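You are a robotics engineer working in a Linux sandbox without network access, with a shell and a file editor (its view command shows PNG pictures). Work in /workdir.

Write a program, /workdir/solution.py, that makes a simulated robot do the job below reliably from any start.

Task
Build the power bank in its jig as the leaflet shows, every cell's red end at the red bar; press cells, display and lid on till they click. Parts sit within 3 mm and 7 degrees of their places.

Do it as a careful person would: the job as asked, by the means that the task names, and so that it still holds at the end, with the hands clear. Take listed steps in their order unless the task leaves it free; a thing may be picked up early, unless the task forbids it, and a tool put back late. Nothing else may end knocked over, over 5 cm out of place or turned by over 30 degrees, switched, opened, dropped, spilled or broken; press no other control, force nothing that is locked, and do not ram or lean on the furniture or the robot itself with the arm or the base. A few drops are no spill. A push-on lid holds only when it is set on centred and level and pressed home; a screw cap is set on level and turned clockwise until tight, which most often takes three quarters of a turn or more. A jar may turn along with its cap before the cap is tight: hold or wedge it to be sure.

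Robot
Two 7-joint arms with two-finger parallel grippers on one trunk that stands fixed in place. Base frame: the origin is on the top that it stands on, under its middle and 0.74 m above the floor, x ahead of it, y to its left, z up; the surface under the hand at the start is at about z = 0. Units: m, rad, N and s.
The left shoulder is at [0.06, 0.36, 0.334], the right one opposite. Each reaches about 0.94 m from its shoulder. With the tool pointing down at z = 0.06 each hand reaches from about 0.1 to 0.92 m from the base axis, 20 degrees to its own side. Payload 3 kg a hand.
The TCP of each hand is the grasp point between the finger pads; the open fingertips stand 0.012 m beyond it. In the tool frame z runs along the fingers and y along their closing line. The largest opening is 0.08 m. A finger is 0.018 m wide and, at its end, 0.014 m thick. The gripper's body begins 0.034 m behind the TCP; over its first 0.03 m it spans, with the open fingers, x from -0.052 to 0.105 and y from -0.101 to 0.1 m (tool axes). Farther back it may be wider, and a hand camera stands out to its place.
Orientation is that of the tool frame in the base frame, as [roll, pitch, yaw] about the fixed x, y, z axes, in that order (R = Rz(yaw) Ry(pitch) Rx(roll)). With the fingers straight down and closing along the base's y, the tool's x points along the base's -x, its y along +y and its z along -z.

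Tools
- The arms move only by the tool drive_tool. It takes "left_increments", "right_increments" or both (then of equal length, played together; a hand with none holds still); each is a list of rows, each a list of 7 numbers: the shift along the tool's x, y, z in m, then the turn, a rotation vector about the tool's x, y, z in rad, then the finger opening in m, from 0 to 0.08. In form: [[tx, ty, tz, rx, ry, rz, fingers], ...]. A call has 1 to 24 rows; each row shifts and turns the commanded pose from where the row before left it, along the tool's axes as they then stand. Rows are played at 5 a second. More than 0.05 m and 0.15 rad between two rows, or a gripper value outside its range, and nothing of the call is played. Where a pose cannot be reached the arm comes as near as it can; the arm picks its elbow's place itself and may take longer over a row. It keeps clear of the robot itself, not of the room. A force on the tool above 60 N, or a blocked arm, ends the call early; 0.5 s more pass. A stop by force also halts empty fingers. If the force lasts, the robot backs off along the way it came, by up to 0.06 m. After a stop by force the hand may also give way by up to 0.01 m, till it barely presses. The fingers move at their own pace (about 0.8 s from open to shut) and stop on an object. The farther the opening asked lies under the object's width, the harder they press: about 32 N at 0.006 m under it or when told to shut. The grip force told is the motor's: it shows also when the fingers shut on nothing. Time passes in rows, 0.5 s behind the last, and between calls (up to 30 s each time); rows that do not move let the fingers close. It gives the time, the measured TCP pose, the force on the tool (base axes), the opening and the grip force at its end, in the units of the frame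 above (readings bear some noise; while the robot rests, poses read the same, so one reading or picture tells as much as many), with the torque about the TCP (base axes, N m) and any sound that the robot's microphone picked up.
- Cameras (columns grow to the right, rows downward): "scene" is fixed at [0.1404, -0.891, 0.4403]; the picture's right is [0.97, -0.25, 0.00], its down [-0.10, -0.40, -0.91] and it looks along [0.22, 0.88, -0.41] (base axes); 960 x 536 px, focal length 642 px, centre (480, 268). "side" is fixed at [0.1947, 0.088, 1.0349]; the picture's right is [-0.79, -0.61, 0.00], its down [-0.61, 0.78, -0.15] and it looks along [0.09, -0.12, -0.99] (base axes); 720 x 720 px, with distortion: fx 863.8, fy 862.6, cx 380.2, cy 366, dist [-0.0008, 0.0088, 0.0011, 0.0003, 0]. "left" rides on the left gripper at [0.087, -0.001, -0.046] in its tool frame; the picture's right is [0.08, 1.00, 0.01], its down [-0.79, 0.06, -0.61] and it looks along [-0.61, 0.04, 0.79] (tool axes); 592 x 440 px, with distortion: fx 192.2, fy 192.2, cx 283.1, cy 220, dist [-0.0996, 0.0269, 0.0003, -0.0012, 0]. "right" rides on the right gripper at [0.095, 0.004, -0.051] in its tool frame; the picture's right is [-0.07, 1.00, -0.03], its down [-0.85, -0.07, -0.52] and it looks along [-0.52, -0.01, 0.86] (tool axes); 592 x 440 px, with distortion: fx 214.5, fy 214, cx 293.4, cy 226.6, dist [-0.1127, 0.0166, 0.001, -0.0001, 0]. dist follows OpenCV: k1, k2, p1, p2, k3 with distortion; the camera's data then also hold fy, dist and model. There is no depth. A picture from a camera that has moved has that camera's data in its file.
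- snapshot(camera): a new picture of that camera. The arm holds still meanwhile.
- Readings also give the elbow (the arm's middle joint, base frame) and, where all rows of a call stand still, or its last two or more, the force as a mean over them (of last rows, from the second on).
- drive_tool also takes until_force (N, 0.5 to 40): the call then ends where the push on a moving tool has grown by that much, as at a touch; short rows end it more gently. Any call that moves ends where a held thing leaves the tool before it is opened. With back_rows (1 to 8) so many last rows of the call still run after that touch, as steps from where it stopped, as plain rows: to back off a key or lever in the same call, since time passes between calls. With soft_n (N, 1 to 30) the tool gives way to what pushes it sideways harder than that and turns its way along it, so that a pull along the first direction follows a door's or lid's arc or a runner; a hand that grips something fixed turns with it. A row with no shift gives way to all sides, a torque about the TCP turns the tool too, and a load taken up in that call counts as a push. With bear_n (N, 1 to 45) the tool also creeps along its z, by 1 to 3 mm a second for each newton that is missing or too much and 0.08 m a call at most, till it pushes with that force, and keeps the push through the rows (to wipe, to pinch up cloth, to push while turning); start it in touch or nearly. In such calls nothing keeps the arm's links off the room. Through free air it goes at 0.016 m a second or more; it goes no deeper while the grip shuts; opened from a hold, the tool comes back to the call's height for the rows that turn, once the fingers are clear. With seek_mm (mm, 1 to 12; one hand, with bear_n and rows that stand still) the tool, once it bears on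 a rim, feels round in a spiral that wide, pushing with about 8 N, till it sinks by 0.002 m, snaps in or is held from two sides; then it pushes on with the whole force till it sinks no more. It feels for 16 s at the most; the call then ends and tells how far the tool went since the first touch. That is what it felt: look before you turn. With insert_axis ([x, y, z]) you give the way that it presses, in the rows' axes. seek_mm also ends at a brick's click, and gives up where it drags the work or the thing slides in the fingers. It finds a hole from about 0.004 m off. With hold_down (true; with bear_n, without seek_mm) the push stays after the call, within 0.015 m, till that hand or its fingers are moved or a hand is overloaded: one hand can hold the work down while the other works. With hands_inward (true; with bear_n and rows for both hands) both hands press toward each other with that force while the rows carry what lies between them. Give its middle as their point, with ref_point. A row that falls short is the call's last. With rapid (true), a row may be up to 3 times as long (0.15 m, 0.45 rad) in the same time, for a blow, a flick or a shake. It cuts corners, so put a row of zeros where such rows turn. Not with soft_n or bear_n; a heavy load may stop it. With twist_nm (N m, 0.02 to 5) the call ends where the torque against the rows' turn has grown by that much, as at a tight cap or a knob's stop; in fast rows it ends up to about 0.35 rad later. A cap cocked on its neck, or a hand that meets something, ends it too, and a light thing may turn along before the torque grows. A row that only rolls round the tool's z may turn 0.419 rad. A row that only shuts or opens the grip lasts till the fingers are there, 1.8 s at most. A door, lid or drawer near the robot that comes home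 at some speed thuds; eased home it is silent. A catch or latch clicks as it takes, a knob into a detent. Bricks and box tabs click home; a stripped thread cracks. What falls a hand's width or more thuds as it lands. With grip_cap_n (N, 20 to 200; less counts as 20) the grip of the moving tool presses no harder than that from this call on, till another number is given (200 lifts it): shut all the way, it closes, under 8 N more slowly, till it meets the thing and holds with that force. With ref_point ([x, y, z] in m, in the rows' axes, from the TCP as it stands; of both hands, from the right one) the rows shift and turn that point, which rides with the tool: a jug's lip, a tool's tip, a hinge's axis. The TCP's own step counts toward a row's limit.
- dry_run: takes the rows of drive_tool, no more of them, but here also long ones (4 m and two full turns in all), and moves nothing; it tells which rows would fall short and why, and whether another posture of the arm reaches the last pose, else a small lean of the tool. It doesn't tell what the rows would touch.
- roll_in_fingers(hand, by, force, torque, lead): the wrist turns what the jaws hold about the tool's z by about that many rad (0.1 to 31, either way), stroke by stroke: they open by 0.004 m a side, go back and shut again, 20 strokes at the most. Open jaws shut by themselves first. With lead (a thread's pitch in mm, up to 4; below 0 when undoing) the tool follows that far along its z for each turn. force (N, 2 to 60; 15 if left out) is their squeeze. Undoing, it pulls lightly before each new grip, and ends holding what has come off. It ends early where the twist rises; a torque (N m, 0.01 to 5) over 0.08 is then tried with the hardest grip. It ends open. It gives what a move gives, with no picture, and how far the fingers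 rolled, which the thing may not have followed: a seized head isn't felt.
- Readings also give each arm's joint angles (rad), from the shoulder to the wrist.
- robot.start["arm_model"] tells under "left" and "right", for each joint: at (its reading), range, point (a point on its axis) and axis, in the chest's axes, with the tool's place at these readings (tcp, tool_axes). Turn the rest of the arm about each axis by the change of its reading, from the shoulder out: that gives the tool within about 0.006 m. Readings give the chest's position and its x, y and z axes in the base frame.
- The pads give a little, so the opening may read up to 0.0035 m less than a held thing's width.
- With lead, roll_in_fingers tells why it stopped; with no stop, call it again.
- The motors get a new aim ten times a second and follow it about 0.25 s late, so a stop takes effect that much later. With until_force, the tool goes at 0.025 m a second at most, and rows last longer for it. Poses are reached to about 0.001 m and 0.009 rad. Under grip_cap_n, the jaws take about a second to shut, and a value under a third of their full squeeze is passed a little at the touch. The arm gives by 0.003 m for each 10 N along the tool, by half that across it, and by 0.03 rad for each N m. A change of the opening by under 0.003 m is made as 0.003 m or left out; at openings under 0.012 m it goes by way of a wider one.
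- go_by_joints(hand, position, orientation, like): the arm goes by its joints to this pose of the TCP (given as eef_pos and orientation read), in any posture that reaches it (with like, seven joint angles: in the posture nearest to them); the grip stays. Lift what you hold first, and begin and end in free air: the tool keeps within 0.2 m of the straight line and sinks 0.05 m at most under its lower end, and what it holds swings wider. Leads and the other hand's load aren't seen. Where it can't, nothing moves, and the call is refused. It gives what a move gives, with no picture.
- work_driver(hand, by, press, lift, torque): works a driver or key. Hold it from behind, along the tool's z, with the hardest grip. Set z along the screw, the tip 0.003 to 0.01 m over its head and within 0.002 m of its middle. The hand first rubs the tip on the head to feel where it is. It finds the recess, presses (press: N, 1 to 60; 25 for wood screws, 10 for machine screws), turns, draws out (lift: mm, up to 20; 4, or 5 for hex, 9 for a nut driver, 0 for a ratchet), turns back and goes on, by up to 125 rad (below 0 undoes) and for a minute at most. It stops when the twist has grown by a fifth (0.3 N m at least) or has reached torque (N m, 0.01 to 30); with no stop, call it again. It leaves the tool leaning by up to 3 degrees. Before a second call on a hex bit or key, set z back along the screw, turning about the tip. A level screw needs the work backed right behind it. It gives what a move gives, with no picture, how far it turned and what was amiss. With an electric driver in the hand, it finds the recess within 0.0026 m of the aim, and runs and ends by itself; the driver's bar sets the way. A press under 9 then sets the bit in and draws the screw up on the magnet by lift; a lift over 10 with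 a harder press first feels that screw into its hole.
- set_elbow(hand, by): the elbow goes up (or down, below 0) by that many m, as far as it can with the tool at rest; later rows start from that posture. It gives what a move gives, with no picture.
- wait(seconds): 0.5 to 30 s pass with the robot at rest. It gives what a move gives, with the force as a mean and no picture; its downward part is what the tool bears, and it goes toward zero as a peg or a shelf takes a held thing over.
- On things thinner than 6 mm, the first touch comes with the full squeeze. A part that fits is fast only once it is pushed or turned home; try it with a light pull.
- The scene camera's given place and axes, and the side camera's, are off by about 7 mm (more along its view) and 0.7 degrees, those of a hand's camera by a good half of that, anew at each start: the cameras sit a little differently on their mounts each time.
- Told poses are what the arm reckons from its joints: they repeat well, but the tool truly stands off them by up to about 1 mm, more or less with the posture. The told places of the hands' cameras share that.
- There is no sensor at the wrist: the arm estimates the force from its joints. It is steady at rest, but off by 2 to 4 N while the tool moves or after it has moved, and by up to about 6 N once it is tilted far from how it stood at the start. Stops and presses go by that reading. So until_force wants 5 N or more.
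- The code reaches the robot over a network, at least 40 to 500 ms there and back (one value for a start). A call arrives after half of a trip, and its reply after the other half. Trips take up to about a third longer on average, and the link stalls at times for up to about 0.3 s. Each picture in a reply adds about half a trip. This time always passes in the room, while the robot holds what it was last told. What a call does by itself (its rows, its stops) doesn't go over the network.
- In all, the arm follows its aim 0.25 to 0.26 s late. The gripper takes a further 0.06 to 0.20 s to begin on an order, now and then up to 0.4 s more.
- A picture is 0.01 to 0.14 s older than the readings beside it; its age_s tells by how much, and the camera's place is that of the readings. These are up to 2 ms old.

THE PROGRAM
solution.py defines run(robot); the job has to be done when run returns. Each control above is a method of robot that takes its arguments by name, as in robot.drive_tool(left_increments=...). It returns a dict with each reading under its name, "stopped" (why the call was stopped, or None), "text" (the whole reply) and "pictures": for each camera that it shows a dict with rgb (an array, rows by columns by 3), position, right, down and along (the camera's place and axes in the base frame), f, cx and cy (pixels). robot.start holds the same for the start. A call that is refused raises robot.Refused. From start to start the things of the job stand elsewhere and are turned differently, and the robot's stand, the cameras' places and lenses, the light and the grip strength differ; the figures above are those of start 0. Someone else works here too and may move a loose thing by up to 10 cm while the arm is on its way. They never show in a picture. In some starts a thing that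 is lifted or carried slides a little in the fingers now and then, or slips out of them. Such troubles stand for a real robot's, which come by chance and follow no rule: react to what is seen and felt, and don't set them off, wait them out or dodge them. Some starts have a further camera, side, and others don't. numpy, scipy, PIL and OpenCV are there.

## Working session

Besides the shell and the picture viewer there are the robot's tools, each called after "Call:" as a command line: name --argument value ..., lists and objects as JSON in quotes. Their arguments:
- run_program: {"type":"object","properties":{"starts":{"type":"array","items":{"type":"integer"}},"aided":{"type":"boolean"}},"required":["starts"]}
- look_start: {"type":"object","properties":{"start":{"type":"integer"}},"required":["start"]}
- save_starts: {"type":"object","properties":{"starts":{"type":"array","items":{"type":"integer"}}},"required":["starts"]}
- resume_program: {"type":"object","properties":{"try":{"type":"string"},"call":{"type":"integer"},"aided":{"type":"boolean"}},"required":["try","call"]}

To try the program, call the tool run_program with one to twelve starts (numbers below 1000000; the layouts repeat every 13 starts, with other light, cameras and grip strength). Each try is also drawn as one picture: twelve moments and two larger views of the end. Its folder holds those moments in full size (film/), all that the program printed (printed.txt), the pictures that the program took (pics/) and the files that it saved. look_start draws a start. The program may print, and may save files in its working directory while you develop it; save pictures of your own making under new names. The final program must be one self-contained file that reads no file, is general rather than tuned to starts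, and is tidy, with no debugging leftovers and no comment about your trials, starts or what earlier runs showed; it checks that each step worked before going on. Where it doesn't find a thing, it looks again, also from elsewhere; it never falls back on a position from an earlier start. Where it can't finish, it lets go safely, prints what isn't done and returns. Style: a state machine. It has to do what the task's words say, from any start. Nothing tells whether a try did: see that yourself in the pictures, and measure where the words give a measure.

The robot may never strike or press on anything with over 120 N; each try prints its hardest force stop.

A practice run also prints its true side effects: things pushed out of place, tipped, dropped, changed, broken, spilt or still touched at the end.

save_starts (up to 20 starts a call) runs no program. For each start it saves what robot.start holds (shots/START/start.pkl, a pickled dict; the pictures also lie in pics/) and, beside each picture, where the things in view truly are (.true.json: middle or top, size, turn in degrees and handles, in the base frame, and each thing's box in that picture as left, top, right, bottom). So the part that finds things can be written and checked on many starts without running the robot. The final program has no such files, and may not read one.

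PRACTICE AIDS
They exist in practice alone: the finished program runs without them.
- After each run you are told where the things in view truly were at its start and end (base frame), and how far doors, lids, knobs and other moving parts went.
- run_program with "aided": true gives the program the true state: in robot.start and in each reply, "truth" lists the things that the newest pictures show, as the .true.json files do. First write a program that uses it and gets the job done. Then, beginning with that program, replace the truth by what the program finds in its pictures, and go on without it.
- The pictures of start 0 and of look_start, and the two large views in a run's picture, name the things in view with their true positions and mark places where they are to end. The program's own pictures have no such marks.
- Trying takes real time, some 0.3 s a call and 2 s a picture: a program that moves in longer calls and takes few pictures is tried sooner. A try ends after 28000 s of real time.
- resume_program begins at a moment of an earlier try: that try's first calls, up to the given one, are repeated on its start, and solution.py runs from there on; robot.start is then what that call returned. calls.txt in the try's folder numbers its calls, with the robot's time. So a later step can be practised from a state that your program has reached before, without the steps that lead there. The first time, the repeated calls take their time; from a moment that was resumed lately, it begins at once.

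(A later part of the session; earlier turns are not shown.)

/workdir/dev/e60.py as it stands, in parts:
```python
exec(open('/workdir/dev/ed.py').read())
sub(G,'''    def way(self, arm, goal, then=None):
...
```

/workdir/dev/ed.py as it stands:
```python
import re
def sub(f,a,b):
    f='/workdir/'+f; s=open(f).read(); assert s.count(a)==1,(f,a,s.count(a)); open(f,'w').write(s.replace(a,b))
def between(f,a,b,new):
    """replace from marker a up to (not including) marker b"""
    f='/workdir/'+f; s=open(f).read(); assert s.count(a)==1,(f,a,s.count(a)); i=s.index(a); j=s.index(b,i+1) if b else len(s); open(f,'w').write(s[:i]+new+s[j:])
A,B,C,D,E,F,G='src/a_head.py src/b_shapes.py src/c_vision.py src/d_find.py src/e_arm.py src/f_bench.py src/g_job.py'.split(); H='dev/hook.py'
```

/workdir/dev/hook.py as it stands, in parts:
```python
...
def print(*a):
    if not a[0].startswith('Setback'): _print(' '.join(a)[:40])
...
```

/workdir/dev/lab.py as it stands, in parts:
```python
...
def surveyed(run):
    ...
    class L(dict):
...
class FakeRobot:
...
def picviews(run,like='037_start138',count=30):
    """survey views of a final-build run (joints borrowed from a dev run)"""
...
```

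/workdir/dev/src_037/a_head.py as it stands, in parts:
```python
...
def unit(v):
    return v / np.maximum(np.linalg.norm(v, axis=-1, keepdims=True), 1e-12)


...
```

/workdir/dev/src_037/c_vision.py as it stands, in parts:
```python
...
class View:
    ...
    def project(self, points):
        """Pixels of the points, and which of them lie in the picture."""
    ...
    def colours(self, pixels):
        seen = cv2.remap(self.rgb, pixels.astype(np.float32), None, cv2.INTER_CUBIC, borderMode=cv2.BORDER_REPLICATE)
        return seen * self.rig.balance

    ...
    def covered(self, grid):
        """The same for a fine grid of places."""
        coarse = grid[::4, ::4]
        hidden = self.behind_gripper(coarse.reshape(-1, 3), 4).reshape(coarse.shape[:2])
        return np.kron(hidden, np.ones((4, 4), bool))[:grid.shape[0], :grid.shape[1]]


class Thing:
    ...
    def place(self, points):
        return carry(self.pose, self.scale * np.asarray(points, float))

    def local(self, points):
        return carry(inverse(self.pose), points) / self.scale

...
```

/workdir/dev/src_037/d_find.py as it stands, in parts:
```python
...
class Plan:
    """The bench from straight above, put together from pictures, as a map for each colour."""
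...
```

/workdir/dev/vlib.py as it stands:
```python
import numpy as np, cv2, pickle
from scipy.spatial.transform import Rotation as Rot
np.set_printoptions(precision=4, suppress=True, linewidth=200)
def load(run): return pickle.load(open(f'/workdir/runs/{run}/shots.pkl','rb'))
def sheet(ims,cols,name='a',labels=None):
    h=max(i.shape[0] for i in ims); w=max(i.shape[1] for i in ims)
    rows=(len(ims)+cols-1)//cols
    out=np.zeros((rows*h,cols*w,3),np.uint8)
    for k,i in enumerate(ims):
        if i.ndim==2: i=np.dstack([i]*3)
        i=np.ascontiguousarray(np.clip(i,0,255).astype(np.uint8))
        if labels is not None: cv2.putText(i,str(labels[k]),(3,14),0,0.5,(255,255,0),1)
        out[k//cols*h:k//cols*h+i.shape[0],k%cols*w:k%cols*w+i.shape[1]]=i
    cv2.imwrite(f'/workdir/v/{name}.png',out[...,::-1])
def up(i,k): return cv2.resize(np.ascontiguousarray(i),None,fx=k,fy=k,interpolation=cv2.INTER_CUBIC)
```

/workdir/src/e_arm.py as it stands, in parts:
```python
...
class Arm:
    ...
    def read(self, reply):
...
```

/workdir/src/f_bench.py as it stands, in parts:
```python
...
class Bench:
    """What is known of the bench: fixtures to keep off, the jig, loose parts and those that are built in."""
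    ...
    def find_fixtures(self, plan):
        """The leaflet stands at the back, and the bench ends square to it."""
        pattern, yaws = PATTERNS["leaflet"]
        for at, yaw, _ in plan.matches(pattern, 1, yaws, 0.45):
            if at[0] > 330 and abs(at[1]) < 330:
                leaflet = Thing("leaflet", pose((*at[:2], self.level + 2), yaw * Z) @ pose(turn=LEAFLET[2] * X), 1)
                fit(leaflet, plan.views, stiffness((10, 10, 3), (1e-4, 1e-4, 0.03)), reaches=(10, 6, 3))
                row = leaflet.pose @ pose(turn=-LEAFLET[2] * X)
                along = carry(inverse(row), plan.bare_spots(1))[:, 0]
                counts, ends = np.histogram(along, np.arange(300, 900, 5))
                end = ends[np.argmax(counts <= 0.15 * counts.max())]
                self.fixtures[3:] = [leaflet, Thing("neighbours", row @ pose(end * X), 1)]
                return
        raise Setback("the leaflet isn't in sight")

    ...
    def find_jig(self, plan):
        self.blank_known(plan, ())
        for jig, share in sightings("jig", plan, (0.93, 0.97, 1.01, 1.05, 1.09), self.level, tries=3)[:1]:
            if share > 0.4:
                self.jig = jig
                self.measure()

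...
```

View /workdir/v/a.png

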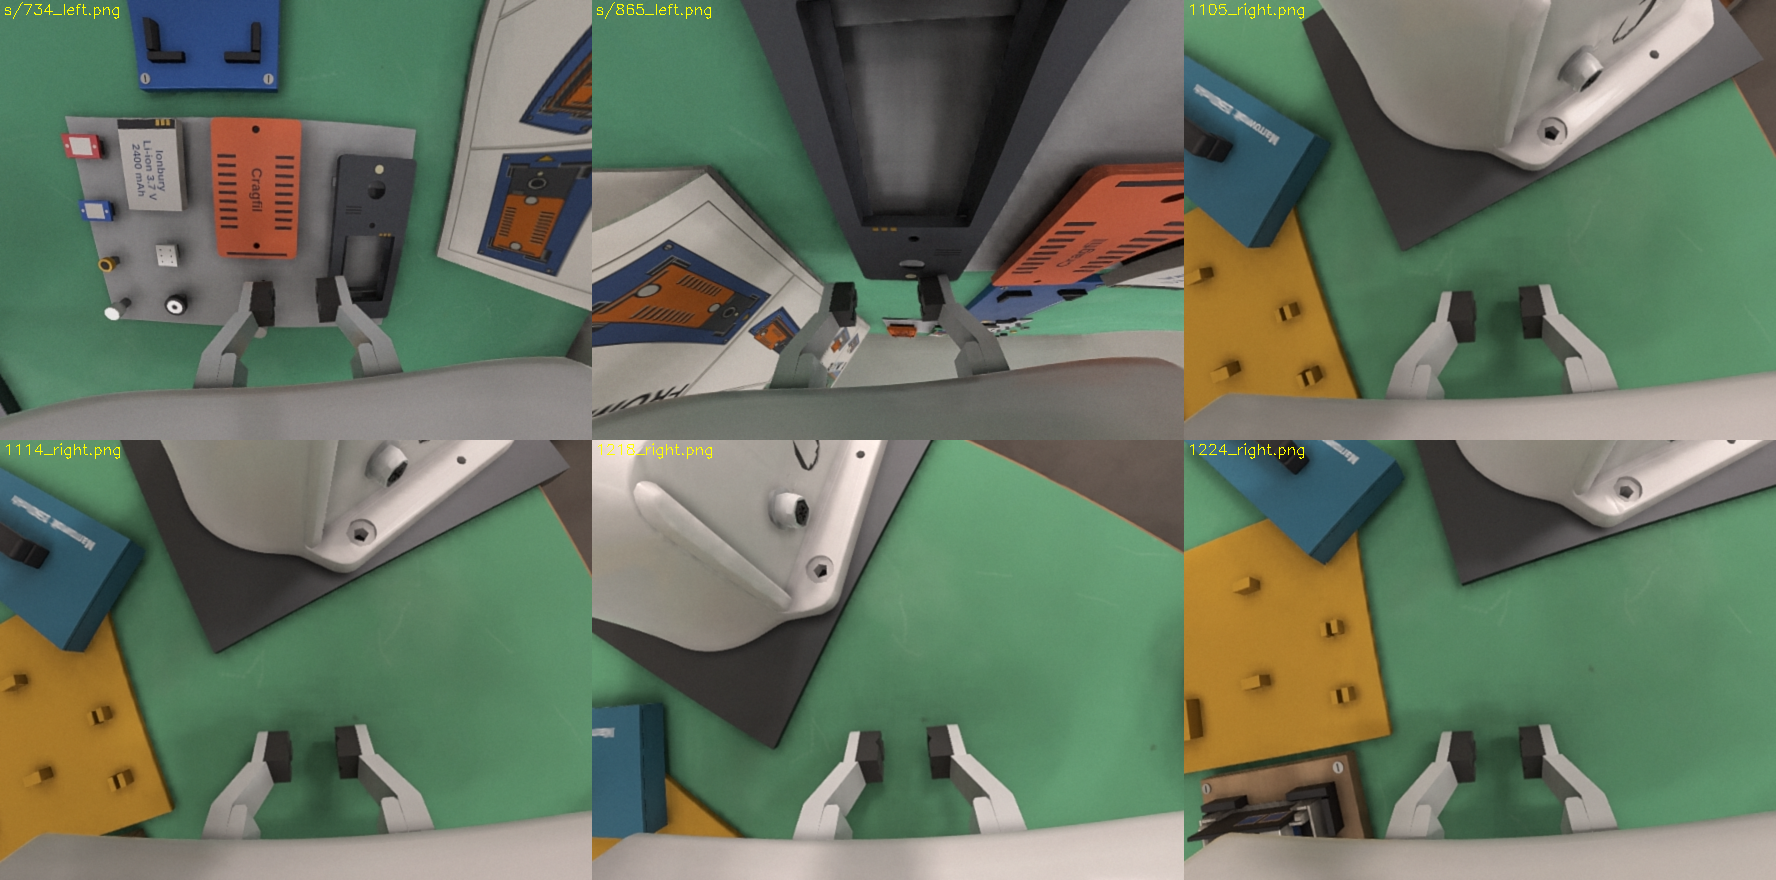

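```bash
cd /workdir; cat > /tmp/e.py <<'E'
exec(open('/workdir/dev/ed.py').read())
sub(F,'''end = ends[np.argmax(counts <= 0.15 * counts.max())]''','''end = ends[1 + np.argmax(np.cumsum(counts - 0.15 * counts.max()))]''')
E
python /tmp/e.py; cd dev; cat > t103.py <<'E'
exec(open('lab.py').read())
ims=[];L=[]
runs=sys.argv[1:]
for run in runs:
    V,rigs=picviews(run) if not run.startswith('005') else surveyed(run)[:2]
    arms=[Arm(FakeRobot(8),n) for n in('right','left')]; b=Bench(arms)
    plan=Plan(V,6); b.find_fixtures(plan); b.find_jig(plan); leaf,nb=b.fixtures[3:]
    g=np.stack([*np.meshgrid(np.arange(-1200,120,1.6),np.arange(130,-230,-1.6)),np.zeros((225,825))],-1); P=nb.place(g)
    tot=np.zeros((225,825,3)); W=np.zeros((225,825))
    for v in V:
        px,ok=v.project(P); w=(ok&~v.covered(P))*unit(v.eye-P)[...,2]**24; tot+=v.colours(px)*w[...,None]; W+=w
    im=np.clip(tot/(W[...,None]+1e-40),0,255).astype(np.uint8)
    to=lambda p:np.int32(np.c_[(p[:,0]+1200)/1.6,(130-p[:,1])/1.6])
    for lo,hi in nb.shape.solids: a=to(np.array([lo,hi])); cv2.rectangle(im,tuple(map(int,a[0])),tuple(map(int,a[1])),(255,0,255),1)
    cv2.polylines(im,[to(nb.local(leaf.place([(-212,200,0),(-212,0,0),(212,0,0),(212,200,0)])))],False,(255,255,0))
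    ims.append(im); L.append(f"{run} layout {int(run.split('start')[1])%13}"); print(L[-1],nb.local(b.jig.middle),flush=True)
sheet(ims,2,labels=L)
E
python t103.py 038_start156 036_start144 005_start2 037_start146 037_start134 037_start135 038_start149 038_start150 038_start151 038_start152 038_start153 038_start154 038_start155 037_start147
```

```text
038_start156 layout 0 [-508.42 -217.65    0.57]
036_start144 layout 1 [-494.91 -219.76    1.5 ]
005_start2 layout 2 [-511.63 -207.79   -0.93]
037_start146 layout 3 [-501.5  -218.85   -0.17]
037_start134 layout 4 [-501.67 -228.03    3.72]
037_start135 layout 5 [-506.63 -208.3     0.56]
038_start149 layout 6 [-500.33 -209.15    2.34]
038_start150 layout 7 [-507.82 -212.15    0.12]
038_start151 layout 8 [-504.34 -216.98    4.17]
038_start152 layout 9 [-505.09 -217.58    3.38]
038_start153 layout 10 [-505.27 -209.3     2.94]
038_start154 layout 11 [-505.57 -221.67    4.78]
038_start155 layout 12 [-504.23 -222.9     3.31]
037_start147 layout 4 [-501.88 -228.06    3.7 ]
```

View /workdir/v/a.png

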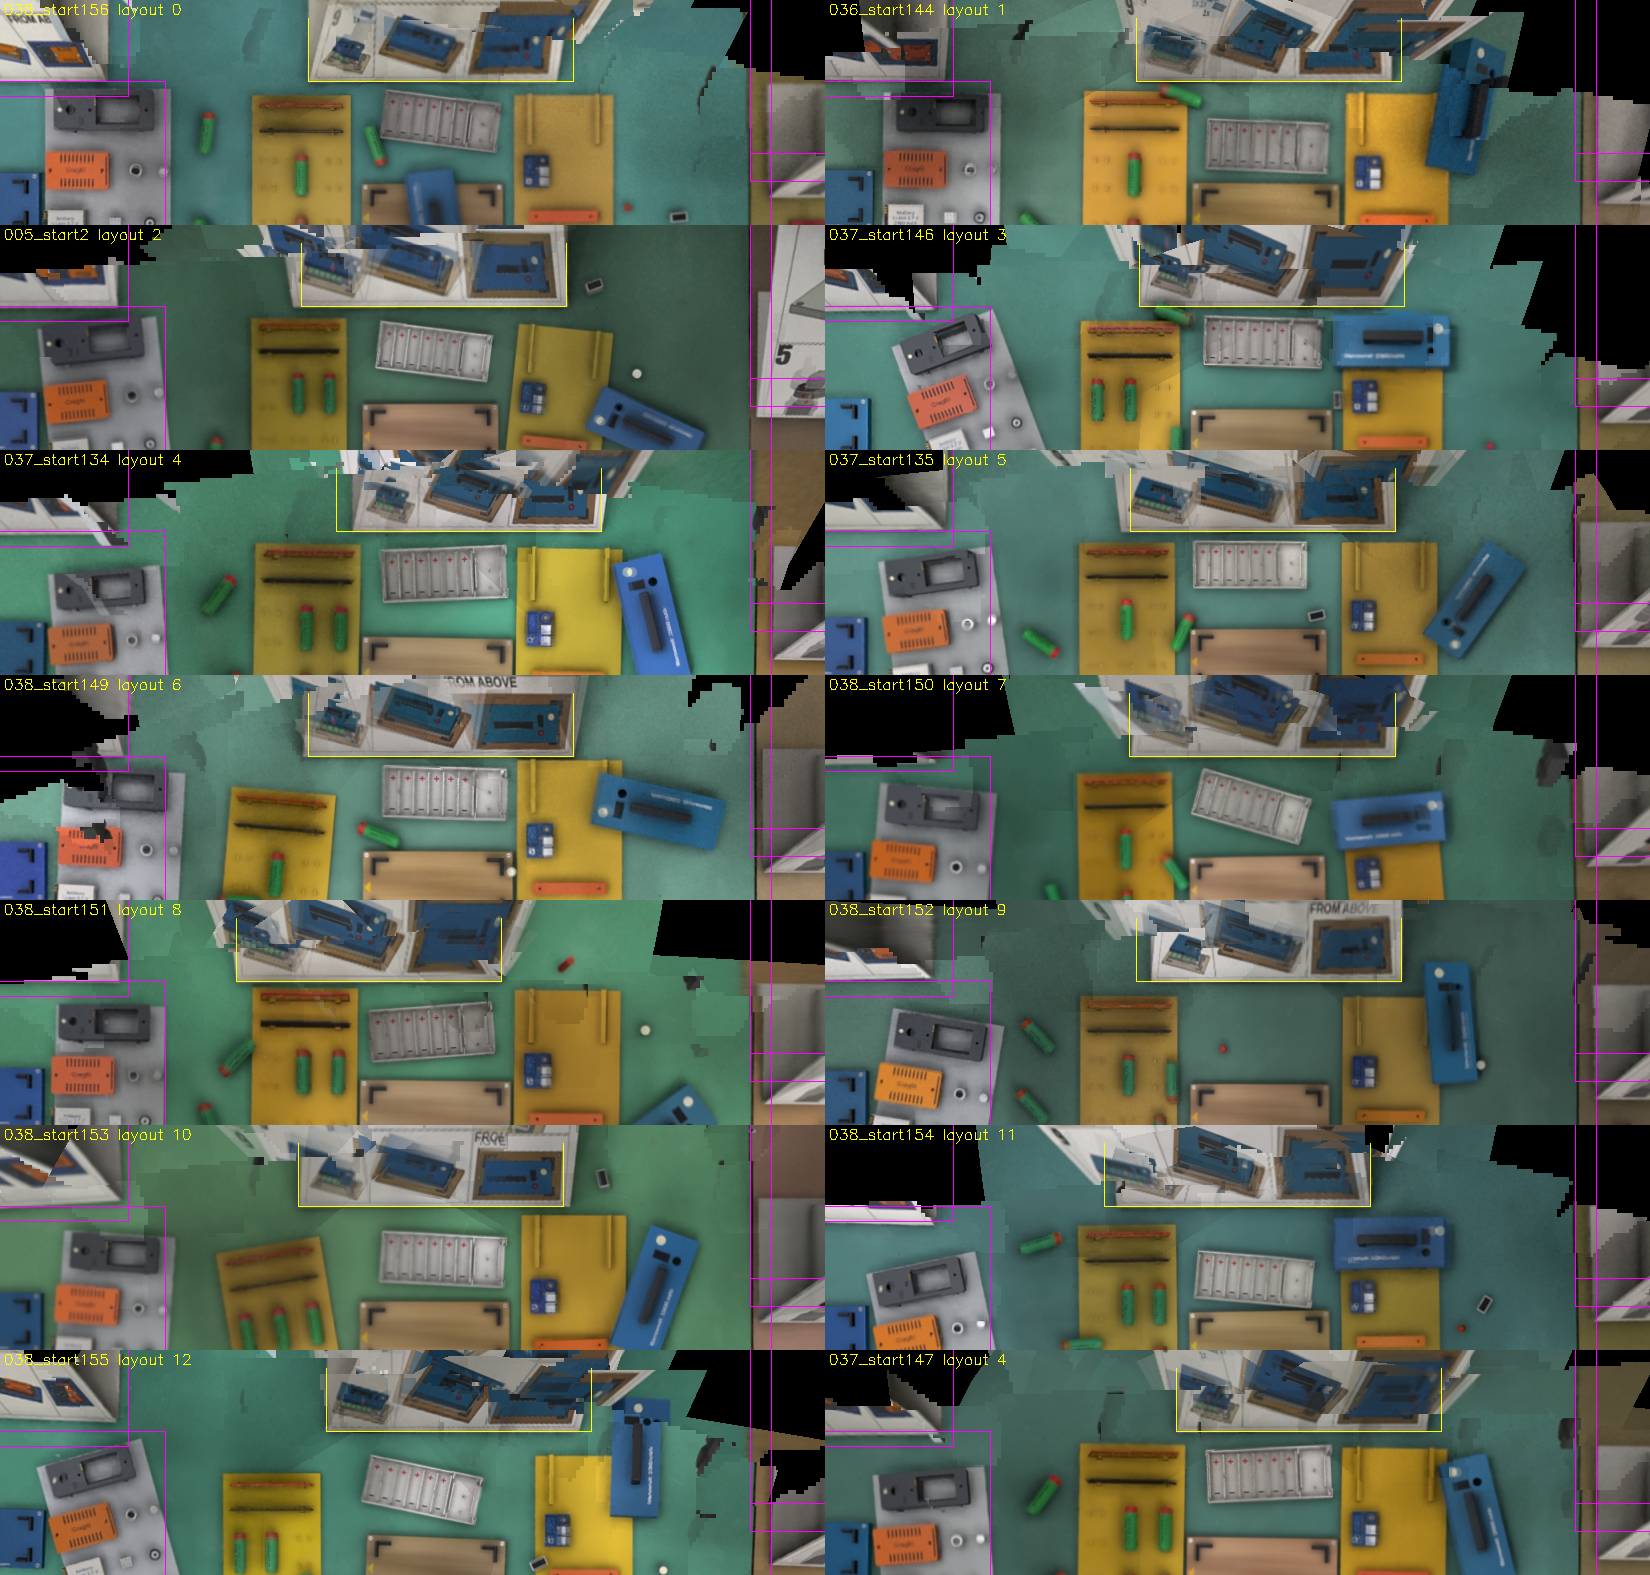

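```bash
cd /workdir && ls && cat mk.sh && wc -l src/*.py && cat src/b_shapes.py
```

```text
dev
mk.sh
pics
runs
shots
solution.py
src
start0
tab.py
v
#!/bin/bash
# ./mk.sh [until] [resume state file]   -> dev solution;   ./mk.sh final -> clean solution
cd /workdir
if [ "$1" = final ]; then cat src/*.py > solution.py; else cat src/*.py dev/hook.py > solution.py; echo "UNTIL=${1:-99}; RESUME='$2'" >> solution.py; [ -n "$3" ] && cat $3 >> solution.py; fi
python -c "exec(open('solution.py').read())" && wc -l solution.py
    74 src/a_head.py
   394 src/b_shapes.py
   439 src/c_vision.py
   307 src/d_find.py
   189 src/e_arm.py
   393 src/f_bench.py
   650 src/g_job.py
  2446 total


# ------------------------------------------------------------------------------- the parts' shapes
# Sizes of the kit at scale 1. The true scale is measured along with the cameras.

WORK_PLACE = 915.0                          # its width along the bench; not scaled
LEAFLET = (212.0, 306.0, np.radians(60))    # half width, length up the sheet, slope; not scaled
JIG_PLATE = (113.5, 54.4, 8.0)              # half length, half width, height
JIG_SCREW = (107.75, 48.8, 3.25)            # x, y, radius
JIG_END_STOP = (94.2, 100.2, 18.5, 44.4)    # x from, to, y from, to
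JIG_SIDE_STOP = (74.5, 94.2, 38.5, 44.4)
JIG_STOP_HEIGHT = 6.6
JIG_MARK = -103.8                           # x of the yellow triangle
SHELL = (93.4, 37.8, 12.0, 1.8, 2.0)        # half length, half width, height, wall, floor
SHELL_SIGN = (23.85, 4.0, 1.0)              # y, half length and half width of the + and - strokes
LEDGE = (48.7, 83.5, 1.0, 21.8, 8.8)        # both x, half width, half length, height
PITCH = 22.1                                # from cell to cell
BAYS_X = -24.05                             # the middle of the six bays
RIB = (1.5, 32.3, 13.0)                     # half width, half length, height
BAR = (66.9, 1.15, 17.0)
CONTACTS = (66.0, 4.1, 14.3)                # half length, z from, to
PAD = (4.0, 5.6, 12.8)                      # half width, z from, to
BOARD = (19.8, 25.8, 1.6)
SOCKET = (5.4, 19.3, -17.0, -1.1, 6.5, 8.2) # x from, to, both y, half width, top
LAMP_AT = (10.4, 16.4)
DISPLAY_AT = (-11.05, 7.9)
SWITCH_AT = (-11.05, -16.0)
SWITCH = (4.0, 4.6, 10.0)                   # half width, top, top of the stem
BOARD_HOLE = (1.3, 3.95, -21.5, 1.95)       # x, both y, radius
DIODE = (2.6, 1.8)                          # radius, top
PLATE = (1.15, 29.1, 20.1)
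PORT = (7.2, 7.7, 15.7)                     # half width, z from, to
CELL = (9.1, 32.4, 22.5, 30.9)              # radius, half length, both edges of the red band
STRAP = (55.4, 8.85, 2.4)
STRAP_HOLE = (44.2, 2.03)
BUTTON = (5.4, 13.4, 0.5)                   # radius, height, bevel
REFLECTOR = (7.4, 10.0, 6.6)                # radius, height, radius of its bright top
DISPLAY = (6.92, 12.87, 10.0, 5.68, 11.5)   # half width, half length, height, the same of the screen
LID = (93.4, 37.8, 13.3)
HANDLE = (-45.1, 42.5, 6.8, 21.0, 28.4)     # x from, to, half width, z from, to
LID_WINDOW = (55.55, 7.85, 6.4, 11.85)
LID_LENS = (77.0, 16.3, 7.1)
LID_HOLE = (55.5, -16.0, 6.3)

WHITE, BLACK, RED, BLUE, GREEN, YELLOW, WOOD, TOP = range(8)


def rounded(radius, count=3):
    """Half sizes of so many rectangles that fill a circle."""
    angles = (np.arange(count) + 0.5) * np.pi / 2 / count
    return radius * np.c_[np.sin(angles), np.cos(angles)]


class Shape:
    """Boxes that fill a part, and points on the edges by which it is seen.

    An edge point has the normal of its face, the way out of the face and the face's colour.
    A rim point shows only where the edge is part of the outline.
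    A mark is a point that has, or has not, a colour that tells which way round the part is.
    """

    def __init__(self, spacing, glints=False):
        self.spacing = self.usual_spacing = spacing
        self.glints = glints    # how large a glinting part looks depends on the light
        self.edges, self.flanks, self.marks, self.solids = [], [], [], []

    def solid(self, a, b):
        self.solids.append((np.minimum(a, b), np.maximum(a, b)))

    def post(self, radius, height, count=3):
        for x, y in rounded(radius, count):
            self.solid((-x, -y, 0), (x, y, height))

    def spread(self, a, b):
        a, b = np.array(a, float), np.array(b, float)
        count = max(1, round(np.linalg.norm(b - a) / self.spacing))
        return a + np.outer((np.arange(count) + 0.7) / (count + 0.4), b - a)

    def line(self, a, b, normal, out, colour, rim=False):
        self.edges += [np.r_[p, normal, out, colour, rim] for p in self.spread(a, b)]

    def patch(self, a, b, colour, normal=Z, rim=False):
        middle, half = np.add(a, b) / 2, np.abs(np.subtract(b, a)) / 2
        for out in (X, -X, Y, -Y, Z, -Z):
            if out @ normal == 0:
                along = np.cross(normal, out) * half
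                self.line(middle + out * half - along, middle + out * half + along, normal, out, colour, rim)

    def box(self, a, b, colour):
        self.solid(a, b)
        middle, half = np.add(a, b) / 2, np.abs(np.subtract(b, a)) / 2
        for normal in (X, -X, Y, -Y, Z, -Z):
            centre, span = middle + normal * half, half * (normal == 0)
            self.patch(centre - span, centre + span, colour, normal, rim=True)

    def spokes(self, radius, axis):
        turns = np.linspace(0, 2 * np.pi, max(12, 4 * round(1.6 * radius / self.spacing)), endpoint=False)
        return np.outer(np.cos(turns), X) + np.outer(np.sin(turns), np.cross(axis, X))

    def disc(self, centre, radius, colour, normal=Z, rim=False, hole=False):
        for spoke in self.spokes(radius, normal):
            self.edges.append(np.r_[centre + radius * spoke, normal, -spoke if hole else spoke, colour, rim])

    def girdle(self, centre, radius, out, colour, rim=False):
        for spoke in self.spokes(radius, out):
            self.edges.append(np.r_[centre + radius * spoke, spoke, out, colour, rim])

    def flank(self, a, b, radius, colour):
        self.flanks += [np.r_[p, unit(np.subtract(b, a)), radius, colour] for p in self.spread(a, b)]

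    def mark(self, a, b, normal, colour, has=1):
        self.marks += [np.r_[p, normal, colour, has] for p in self.spread(a, b)]

    def done(self):
        self.marks = np.array(self.marks).reshape(-1, 8)
        self.edges = np.array(self.edges).reshape(-1, 11)
        self.flanks = np.array(self.flanks).reshape(-1, 8)
        self.solids = np.array(self.solids, float)
        self.low, self.high = self.solids[:, 0].min(0), self.solids[:, 1].max(0)
        self.middle, self.size = (self.low + self.high) / 2, self.high - self.low
        return self

    def seen_from(self, eye):
        """Points, tangents, ways out and colours of the edges that face an eye."""
        point, normal, out = self.edges[:, :3], self.edges[:, 3:6], self.edges[:, 6:9]
        colour, rim = self.edges[:, 9], self.edges[:, 10] > 0
        sight = unit(eye - point)
        shows = np.where(rim, (dot(normal, sight) > 0) & (dot(out, sight) <= 0), dot(normal, sight) > 0.3)
        found = [(point[shows], np.cross(normal, out)[shows], (out + normal * rim[:, None])[shows], colour[shows])]
        centre, axis, radius = self.flanks[:, :3], self.flanks[:, 3:6], self.flanks[:, 6:7]
        toward = eye - centre - dot(eye - centre, axis)[:, None] * axis
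        lean = np.minimum(radius / np.linalg.norm(toward, axis=1, keepdims=True), 1)
        for side in (1, -1):
            spoke = unit(toward) * lean + side * np.cross(axis, unit(toward)) * np.sqrt(1 - lean ** 2)
            found.append((centre + radius * spoke, axis, spoke, self.flanks[:, 7]))
        point, tangent, out, colour = (np.concatenate(part) for part in zip(*found))
        return point, tangent, out, colour.astype(int)


def leaflet_shape():
    """The origin is the middle of the sheet's lower edge, and y runs up the sheet."""
    s = Shape(8.0)
    x, y, _ = LEAFLET
    s.solid((-x, 0, -4), (x, y, 0))
    s.solid((-0.6 * x, 0, -150), (0.6 * x, y, 0))
    s.patch((-x, 0, 0), (x, y, 0), WHITE)
    return s.done()


def trunk_shape():
    """The post between the arms, in base axes."""
    s = Shape(0)
    s.post(58, 12)
    s.post(53, 80)
    s.solid((-110, -30, 80), (102, 30, 128))
    s.solid((-200, -25, 128), (45, 25, 300))
    return s.done()


def foot_shape():
    s = Shape(0)
    s.post(82, 60, 8)
    s.post(76, 300, 8)
    return s.done()


def neighbours_shape():
    """The wall and the work places next door. The origin is where the row of leaflets meets the bench's right end."""
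    s = Shape(0)
    s.solid((-1500, 180, 0), (900, 900, 1200))
    for x, y, height in ((35, -900, 100), (0, -160, 180), (0, -115, 300), (120, -900, 300)):
        s.solid((x, y, 0), (900, 400, height))
    s.solid((-1500, -340, 0), (-WORK_PLACE - 20, 0, 30))
    s.solid((-1500, -25, 0), (-WORK_PLACE - 80, 400, 300))
    return s.done()


def jig_shape():
    """The origin is the middle of the plate's top."""
    s = Shape(4.0)
    x, y, height = JIG_PLATE
    s.solid((-x, -y, -height), (x, y, 0))
    for sx, sy in itertools.product((1, -1), repeat=2):
        s.disc(np.array([sx * JIG_SCREW[0], sy * JIG_SCREW[1], 0.3]), JIG_SCREW[2], WHITE)
        top, flip = JIG_STOP_HEIGHT, np.array([sx, sy, 1])
        x0, x1, y0, y1 = JIG_END_STOP
        s.solid(flip * (x0, y0, 0), flip * (x1, y1, top))
        s.line(flip * (x1, y0, top), flip * (x1, y1, top), Z, sx * X, BLACK, rim=True)
        s.line(flip * (x1, y0, 0), flip * (x1, y1, 0), sx * X, -Z, BLACK, rim=True)
        s.line(flip * (x0, y0, 0), flip * (x0, JIG_SIDE_STOP[2], 0), -sx * X, -Z, BLACK, rim=True)
        x0, x1, y0, y1 = JIG_SIDE_STOP
        s.solid(flip * (x0, y0, 0), flip * (x1, y1, top))
        s.line(flip * (x0, y1, top), flip * (x1, y1, top), Z, sy * Y, BLACK, rim=True)
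        s.line(flip * (x0, y1, 0), flip * (x1, y1, 0), sy * Y, -Z, BLACK, rim=True)
        s.line(flip * (x0, y0, 0), flip * (x1, y0, 0), -sy * Y, -Z, BLACK, rim=True)
    for side in (1, -1):
        s.line((-x, side * y, 0), (x, side * y, 0), Z, side * Y, RED, rim=True)
        s.mark(side * JIG_MARK * X, side * JIG_MARK * X, Z, YELLOW, has=side)
    return s.done()


def bay_x(index):
    return BAYS_X + (index - 2.5) * PITCH


def shell_shape():
    s = Shape(3.0)
    x, y, height, wall, floor = SHELL
    s.solid((-x, -y, 0), (x, y, floor))
    s.solid((-x, -y, 0), (wall - x, y, height))
    s.line((-x, -y, height), (-x, y, height), Z, -X, WHITE)
    for side in (1, -1):
        s.solid((-x, side * (y - wall), 0), (x, side * y, height))
        s.solid((x - 7, side * 25, 0), (x, side * y, height + 1))
        s.line((-x, side * y, height), (x, side * y, height), Z, side * Y, WHITE)
        s.line((x, side * 25, height), (x, side * y, height), Z, X, WHITE)
    for rib in range(7):
        s.solid((bay_x(rib - 0.5) - RIB[0], -RIB[1], 0), (bay_x(rib - 0.5) + RIB[0], RIB[1], RIB[2]))
    for rib in (1, 5):
        s.solid((bay_x(rib - 0.5) - 1.5, -1.5, 0), (bay_x(rib - 0.5) + 1.5, 1.5, 22.7))
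    for ledge in LEDGE[:2]:
        s.solid((ledge - LEDGE[2], -LEDGE[3], 0), (ledge + LEDGE[2], LEDGE[3], LEDGE[4]))
    at, long, short = SHELL_SIGN
    for bay in map(bay_x, range(6)):
        s.patch((bay - long, -at - short, floor), (bay + long, -at + short, floor), BLACK)
        for arm, across in ((X, Y), (-X, Y), (Y, X), (-Y, X)):
            middle = np.array([bay, at, floor])
            s.line(middle + long * arm, middle + long * arm, Z, arm, RED)
            for out in (across, -across):
                s.line(middle + 0.65 * long * arm + short * out, middle + 0.65 * long * arm + short * out, Z, out, RED)
    return s.done()


def bar_shape(colour, back):
    """The contacts are on the face opposite to back."""
    s = Shape(3.0)
    x, y, height = BAR
    s.solid((-x, -y, 0), (x, y, height))
    s.patch((-x, back * y, 0), (x, back * y, height), colour, back * Y, rim=True)
    s.line((-x, back * y, height), (x, back * y, height), Z, back * Y, colour, rim=True)
    s.line((-x, -back * y, height), (x, -back * y, height), Z, -back * Y, colour, rim=True)
    for side in (1, -1):
        s.mark((-40, side * y, height / 2), (40, side * y, height / 2), side * Y, colour, has=side * back)
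    s.spacing = 0.8
    for end in (1, -1):
        s.line((end * x, -0.6 * y, height), (end * x, 0.6 * y, height), Z, end * X, colour, rim=True)
        s.patch((end * x, -y, 0), (end * x, y, height), colour, end * X, rim=True)
    return s.done()


def board_shape():
    s = Shape(2.0)
    x, y, top = BOARD
    s.box((-x, -y, 0), (x, y, top), BLUE)
    for at in SOCKET[2:4]:
        s.solid((SOCKET[0], at - SOCKET[4], top), (SOCKET[1], at + SOCKET[4], SOCKET[5]))
        s.patch((SOCKET[0], at - SOCKET[4], SOCKET[5]), (SOCKET[1], at + SOCKET[4], SOCKET[5]), WHITE, rim=True)
    for at in BOARD_HOLE[1:3]:
        s.disc(np.array([BOARD_HOLE[0], at, top]), BOARD_HOLE[3], BLUE, rim=True, hole=True)
    s.disc(np.r_[LAMP_AT, DIODE[1]], DIODE[0], YELLOW)
    low, high = np.subtract(SWITCH_AT, SWITCH[0]), np.add(SWITCH_AT, SWITCH[0])
    s.solid(np.r_[low, top], np.r_[high, SWITCH[1]])
    s.solid(np.r_[low + 2, top], np.r_[high - 2, SWITCH[2]])
    s.patch(np.r_[low, SWITCH[1]], np.r_[high, SWITCH[1]], WHITE, rim=True)
    return s.done()


def plate_shape():
    s = Shape(2.0)
    s.box((-PLATE[0], -PLATE[1], 0), PLATE, BLACK)
    for face, end in itertools.product((1, -1), repeat=2):
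        s.mark((face * PLATE[0], 9 * end, 10), (face * PLATE[0], 23 * end, 10), face * X, BLACK, has=end)
    return s.done()


def cell_shape():
    """The origin is the cell's middle."""
    s = Shape(3.0)
    radius, end, band, band_end = CELL
    for x, z in rounded(radius):
        s.solid((-x, -end, -z), (x, end, z))
    s.flank((2 - end) * Y, (band - 1) * Y, radius, GREEN)
    s.girdle(-end * Y, radius - 0.3, -Y, GREEN, rim=True)
    s.spacing = 1.4
    s.flank((band + 1) * Y, (end - 2) * Y, radius, RED)
    s.girdle(band * Y, radius, -Y, RED)
    s.girdle(band_end * Y, radius, Y, RED)
    return s.done()


def strap_shape():
    s = Shape(2.5)
    s.box((-STRAP[0], -STRAP[1], 0), STRAP, RED)
    for side in (1, -1):
        s.disc(np.array([side * STRAP_HOLE[0], 0, STRAP[2]]), STRAP_HOLE[1], RED, hole=True)
    return s.done()


def button_shape():
    s = Shape(1.2)
    radius, height, bevel = BUTTON
    s.post(radius, height)
    s.flank(0.5 * Z, (height - 0.5) * Z, radius, RED)
    for centre, out, rim in (((height - bevel / 2) * Z, Z, radius - bevel / 2), (0 * Z, -Z, radius)):
        s.disc(centre, rim, RED, out, rim=True)
        s.girdle(centre, rim, out, RED, rim=True)
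    return s.done()


def reflector_shape():
    s = Shape(1.0, glints=True)
    radius, height, lens = REFLECTOR
    s.post(radius, height)
    s.disc(height * Z, lens, WHITE)
    return s.done()


def display_shape():
    s = Shape(1.2, glints=True)
    x, y, height, screen_x, screen_y = DISPLAY
    s.solid((-x, -y, 0), (x, y, height))
    s.patch((-screen_x, -screen_y, height), (screen_x, screen_y, height), BLACK)
    for side in (1, -1):
        s.mark((side * (x - 0.6), -y + 2, height), (side * (x - 0.6), y - 2, height), Z, WHITE)
    return s.done()


def lid_shape():
    s = Shape(3.0)
    x, y, top = LID
    s.box((-x, -y, 0), (x, y, top), BLUE)
    s.solid((HANDLE[0], -HANDLE[2], top), (HANDLE[1], HANDLE[2], HANDLE[4]))
    s.patch((HANDLE[0], -HANDLE[2], HANDLE[4]), (HANDLE[1], HANDLE[2], HANDLE[4]), BLACK, rim=True)
    s.spacing = 1.5
    middle, half = np.array(LID_WINDOW[:2]), np.array(LID_WINDOW[2:])
    s.patch(np.r_[middle - half, top], np.r_[middle + half, top], BLACK)
    s.disc(np.r_[LID_LENS[:2], top], LID_LENS[2], WHITE)
    s.disc(np.r_[LID_HOLE[:2], top], LID_HOLE[2], BLUE, rim=True, hole=True)
    return s.done()


def fallen_bar_shape(colour, back):
    s = Shape(3.0)
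    s.box((-BAR[0], -BAR[1], 0), BAR, colour)
    face = -back * BAR[1]
    s.patch((-CONTACTS[0], face, CONTACTS[1]), (CONTACTS[0], face, CONTACTS[2]), WHITE, -back * Y)
    for at in (np.arange(6) - 2.5) * PITCH:
        for side in (1, -1):
            s.line((at + side * PAD[0], face, PAD[1]), (at + side * PAD[0], face, PAD[2]), -back * Y, side * X, YELLOW)
    s.marks = list(bar_shape(colour, back).marks)
    return s.done()


def fallen_plate_shape():
    s = Shape(2.0)
    s.box((-PLATE[0], -PLATE[1], 0), PLATE, BLACK)
    for face, at in itertools.product((1, -1), SOCKET[2:4]):
        s.patch((face * PLATE[0], at - PORT[0], PORT[1]), (face * PLATE[0], at + PORT[0], PORT[2]), WHITE, face * X)
    s.marks = list(plate_shape().marks)
    return s.done()


def fallen_reflector_shape():
    """Its sides mirror what is round them, so it looks slimmer than it is."""
    s = Shape(1.0)
    radius, height, lens = REFLECTOR
    s.post(0.85 * radius, height)
    s.disc(height * Z, lens, WHITE)
    s.flank(Z, (height - 1) * Z, 0.85 * radius, WHITE)
    s.girdle(0 * Z, radius, -Z, WHITE)
    s.girdle(height * Z, radius, Z, WHITE, rim=True)
    return s.done()


def fallen_display_shape():
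    s = Shape(1.2)
    x, y, height, screen_x, screen_y = DISPLAY
    s.box((-x, -y, 0), (x, y, height), WHITE)
    s.patch((-screen_x, -screen_y, height), (screen_x, screen_y, height), BLACK)
    s.mark((0, -8, height), (0, 8, height), Z, WHITE, has=-1)
    s.mark((0, -8, 0), (0, 8, 0), -Z, WHITE)
    return s.done()


SHAPES = {"leaflet": leaflet_shape(), "trunk": trunk_shape(), "foot": foot_shape(),
          "neighbours": neighbours_shape(), "jig": jig_shape(), "shell": shell_shape(),
          "red bar": bar_shape(RED, 1), "black bar": bar_shape(BLACK, -1),
          "board": board_shape(), "port plate": plate_shape(), "cell": cell_shape(), "strap": strap_shape(),
          "button": button_shape(), "reflector": reflector_shape(), "display": display_shape(), "lid": lid_shape()}
# The parts that can fall over, with the edges that show from any side.
FALLEN_SHAPES = {"red bar": fallen_bar_shape(RED, 1), "black bar": fallen_bar_shape(BLACK, -1),
                 "port plate": fallen_plate_shape(), "button": button_shape(),
                 "reflector": fallen_reflector_shape(), "display": fallen_display_shape()}
ROUND = ("button", "reflector")
```

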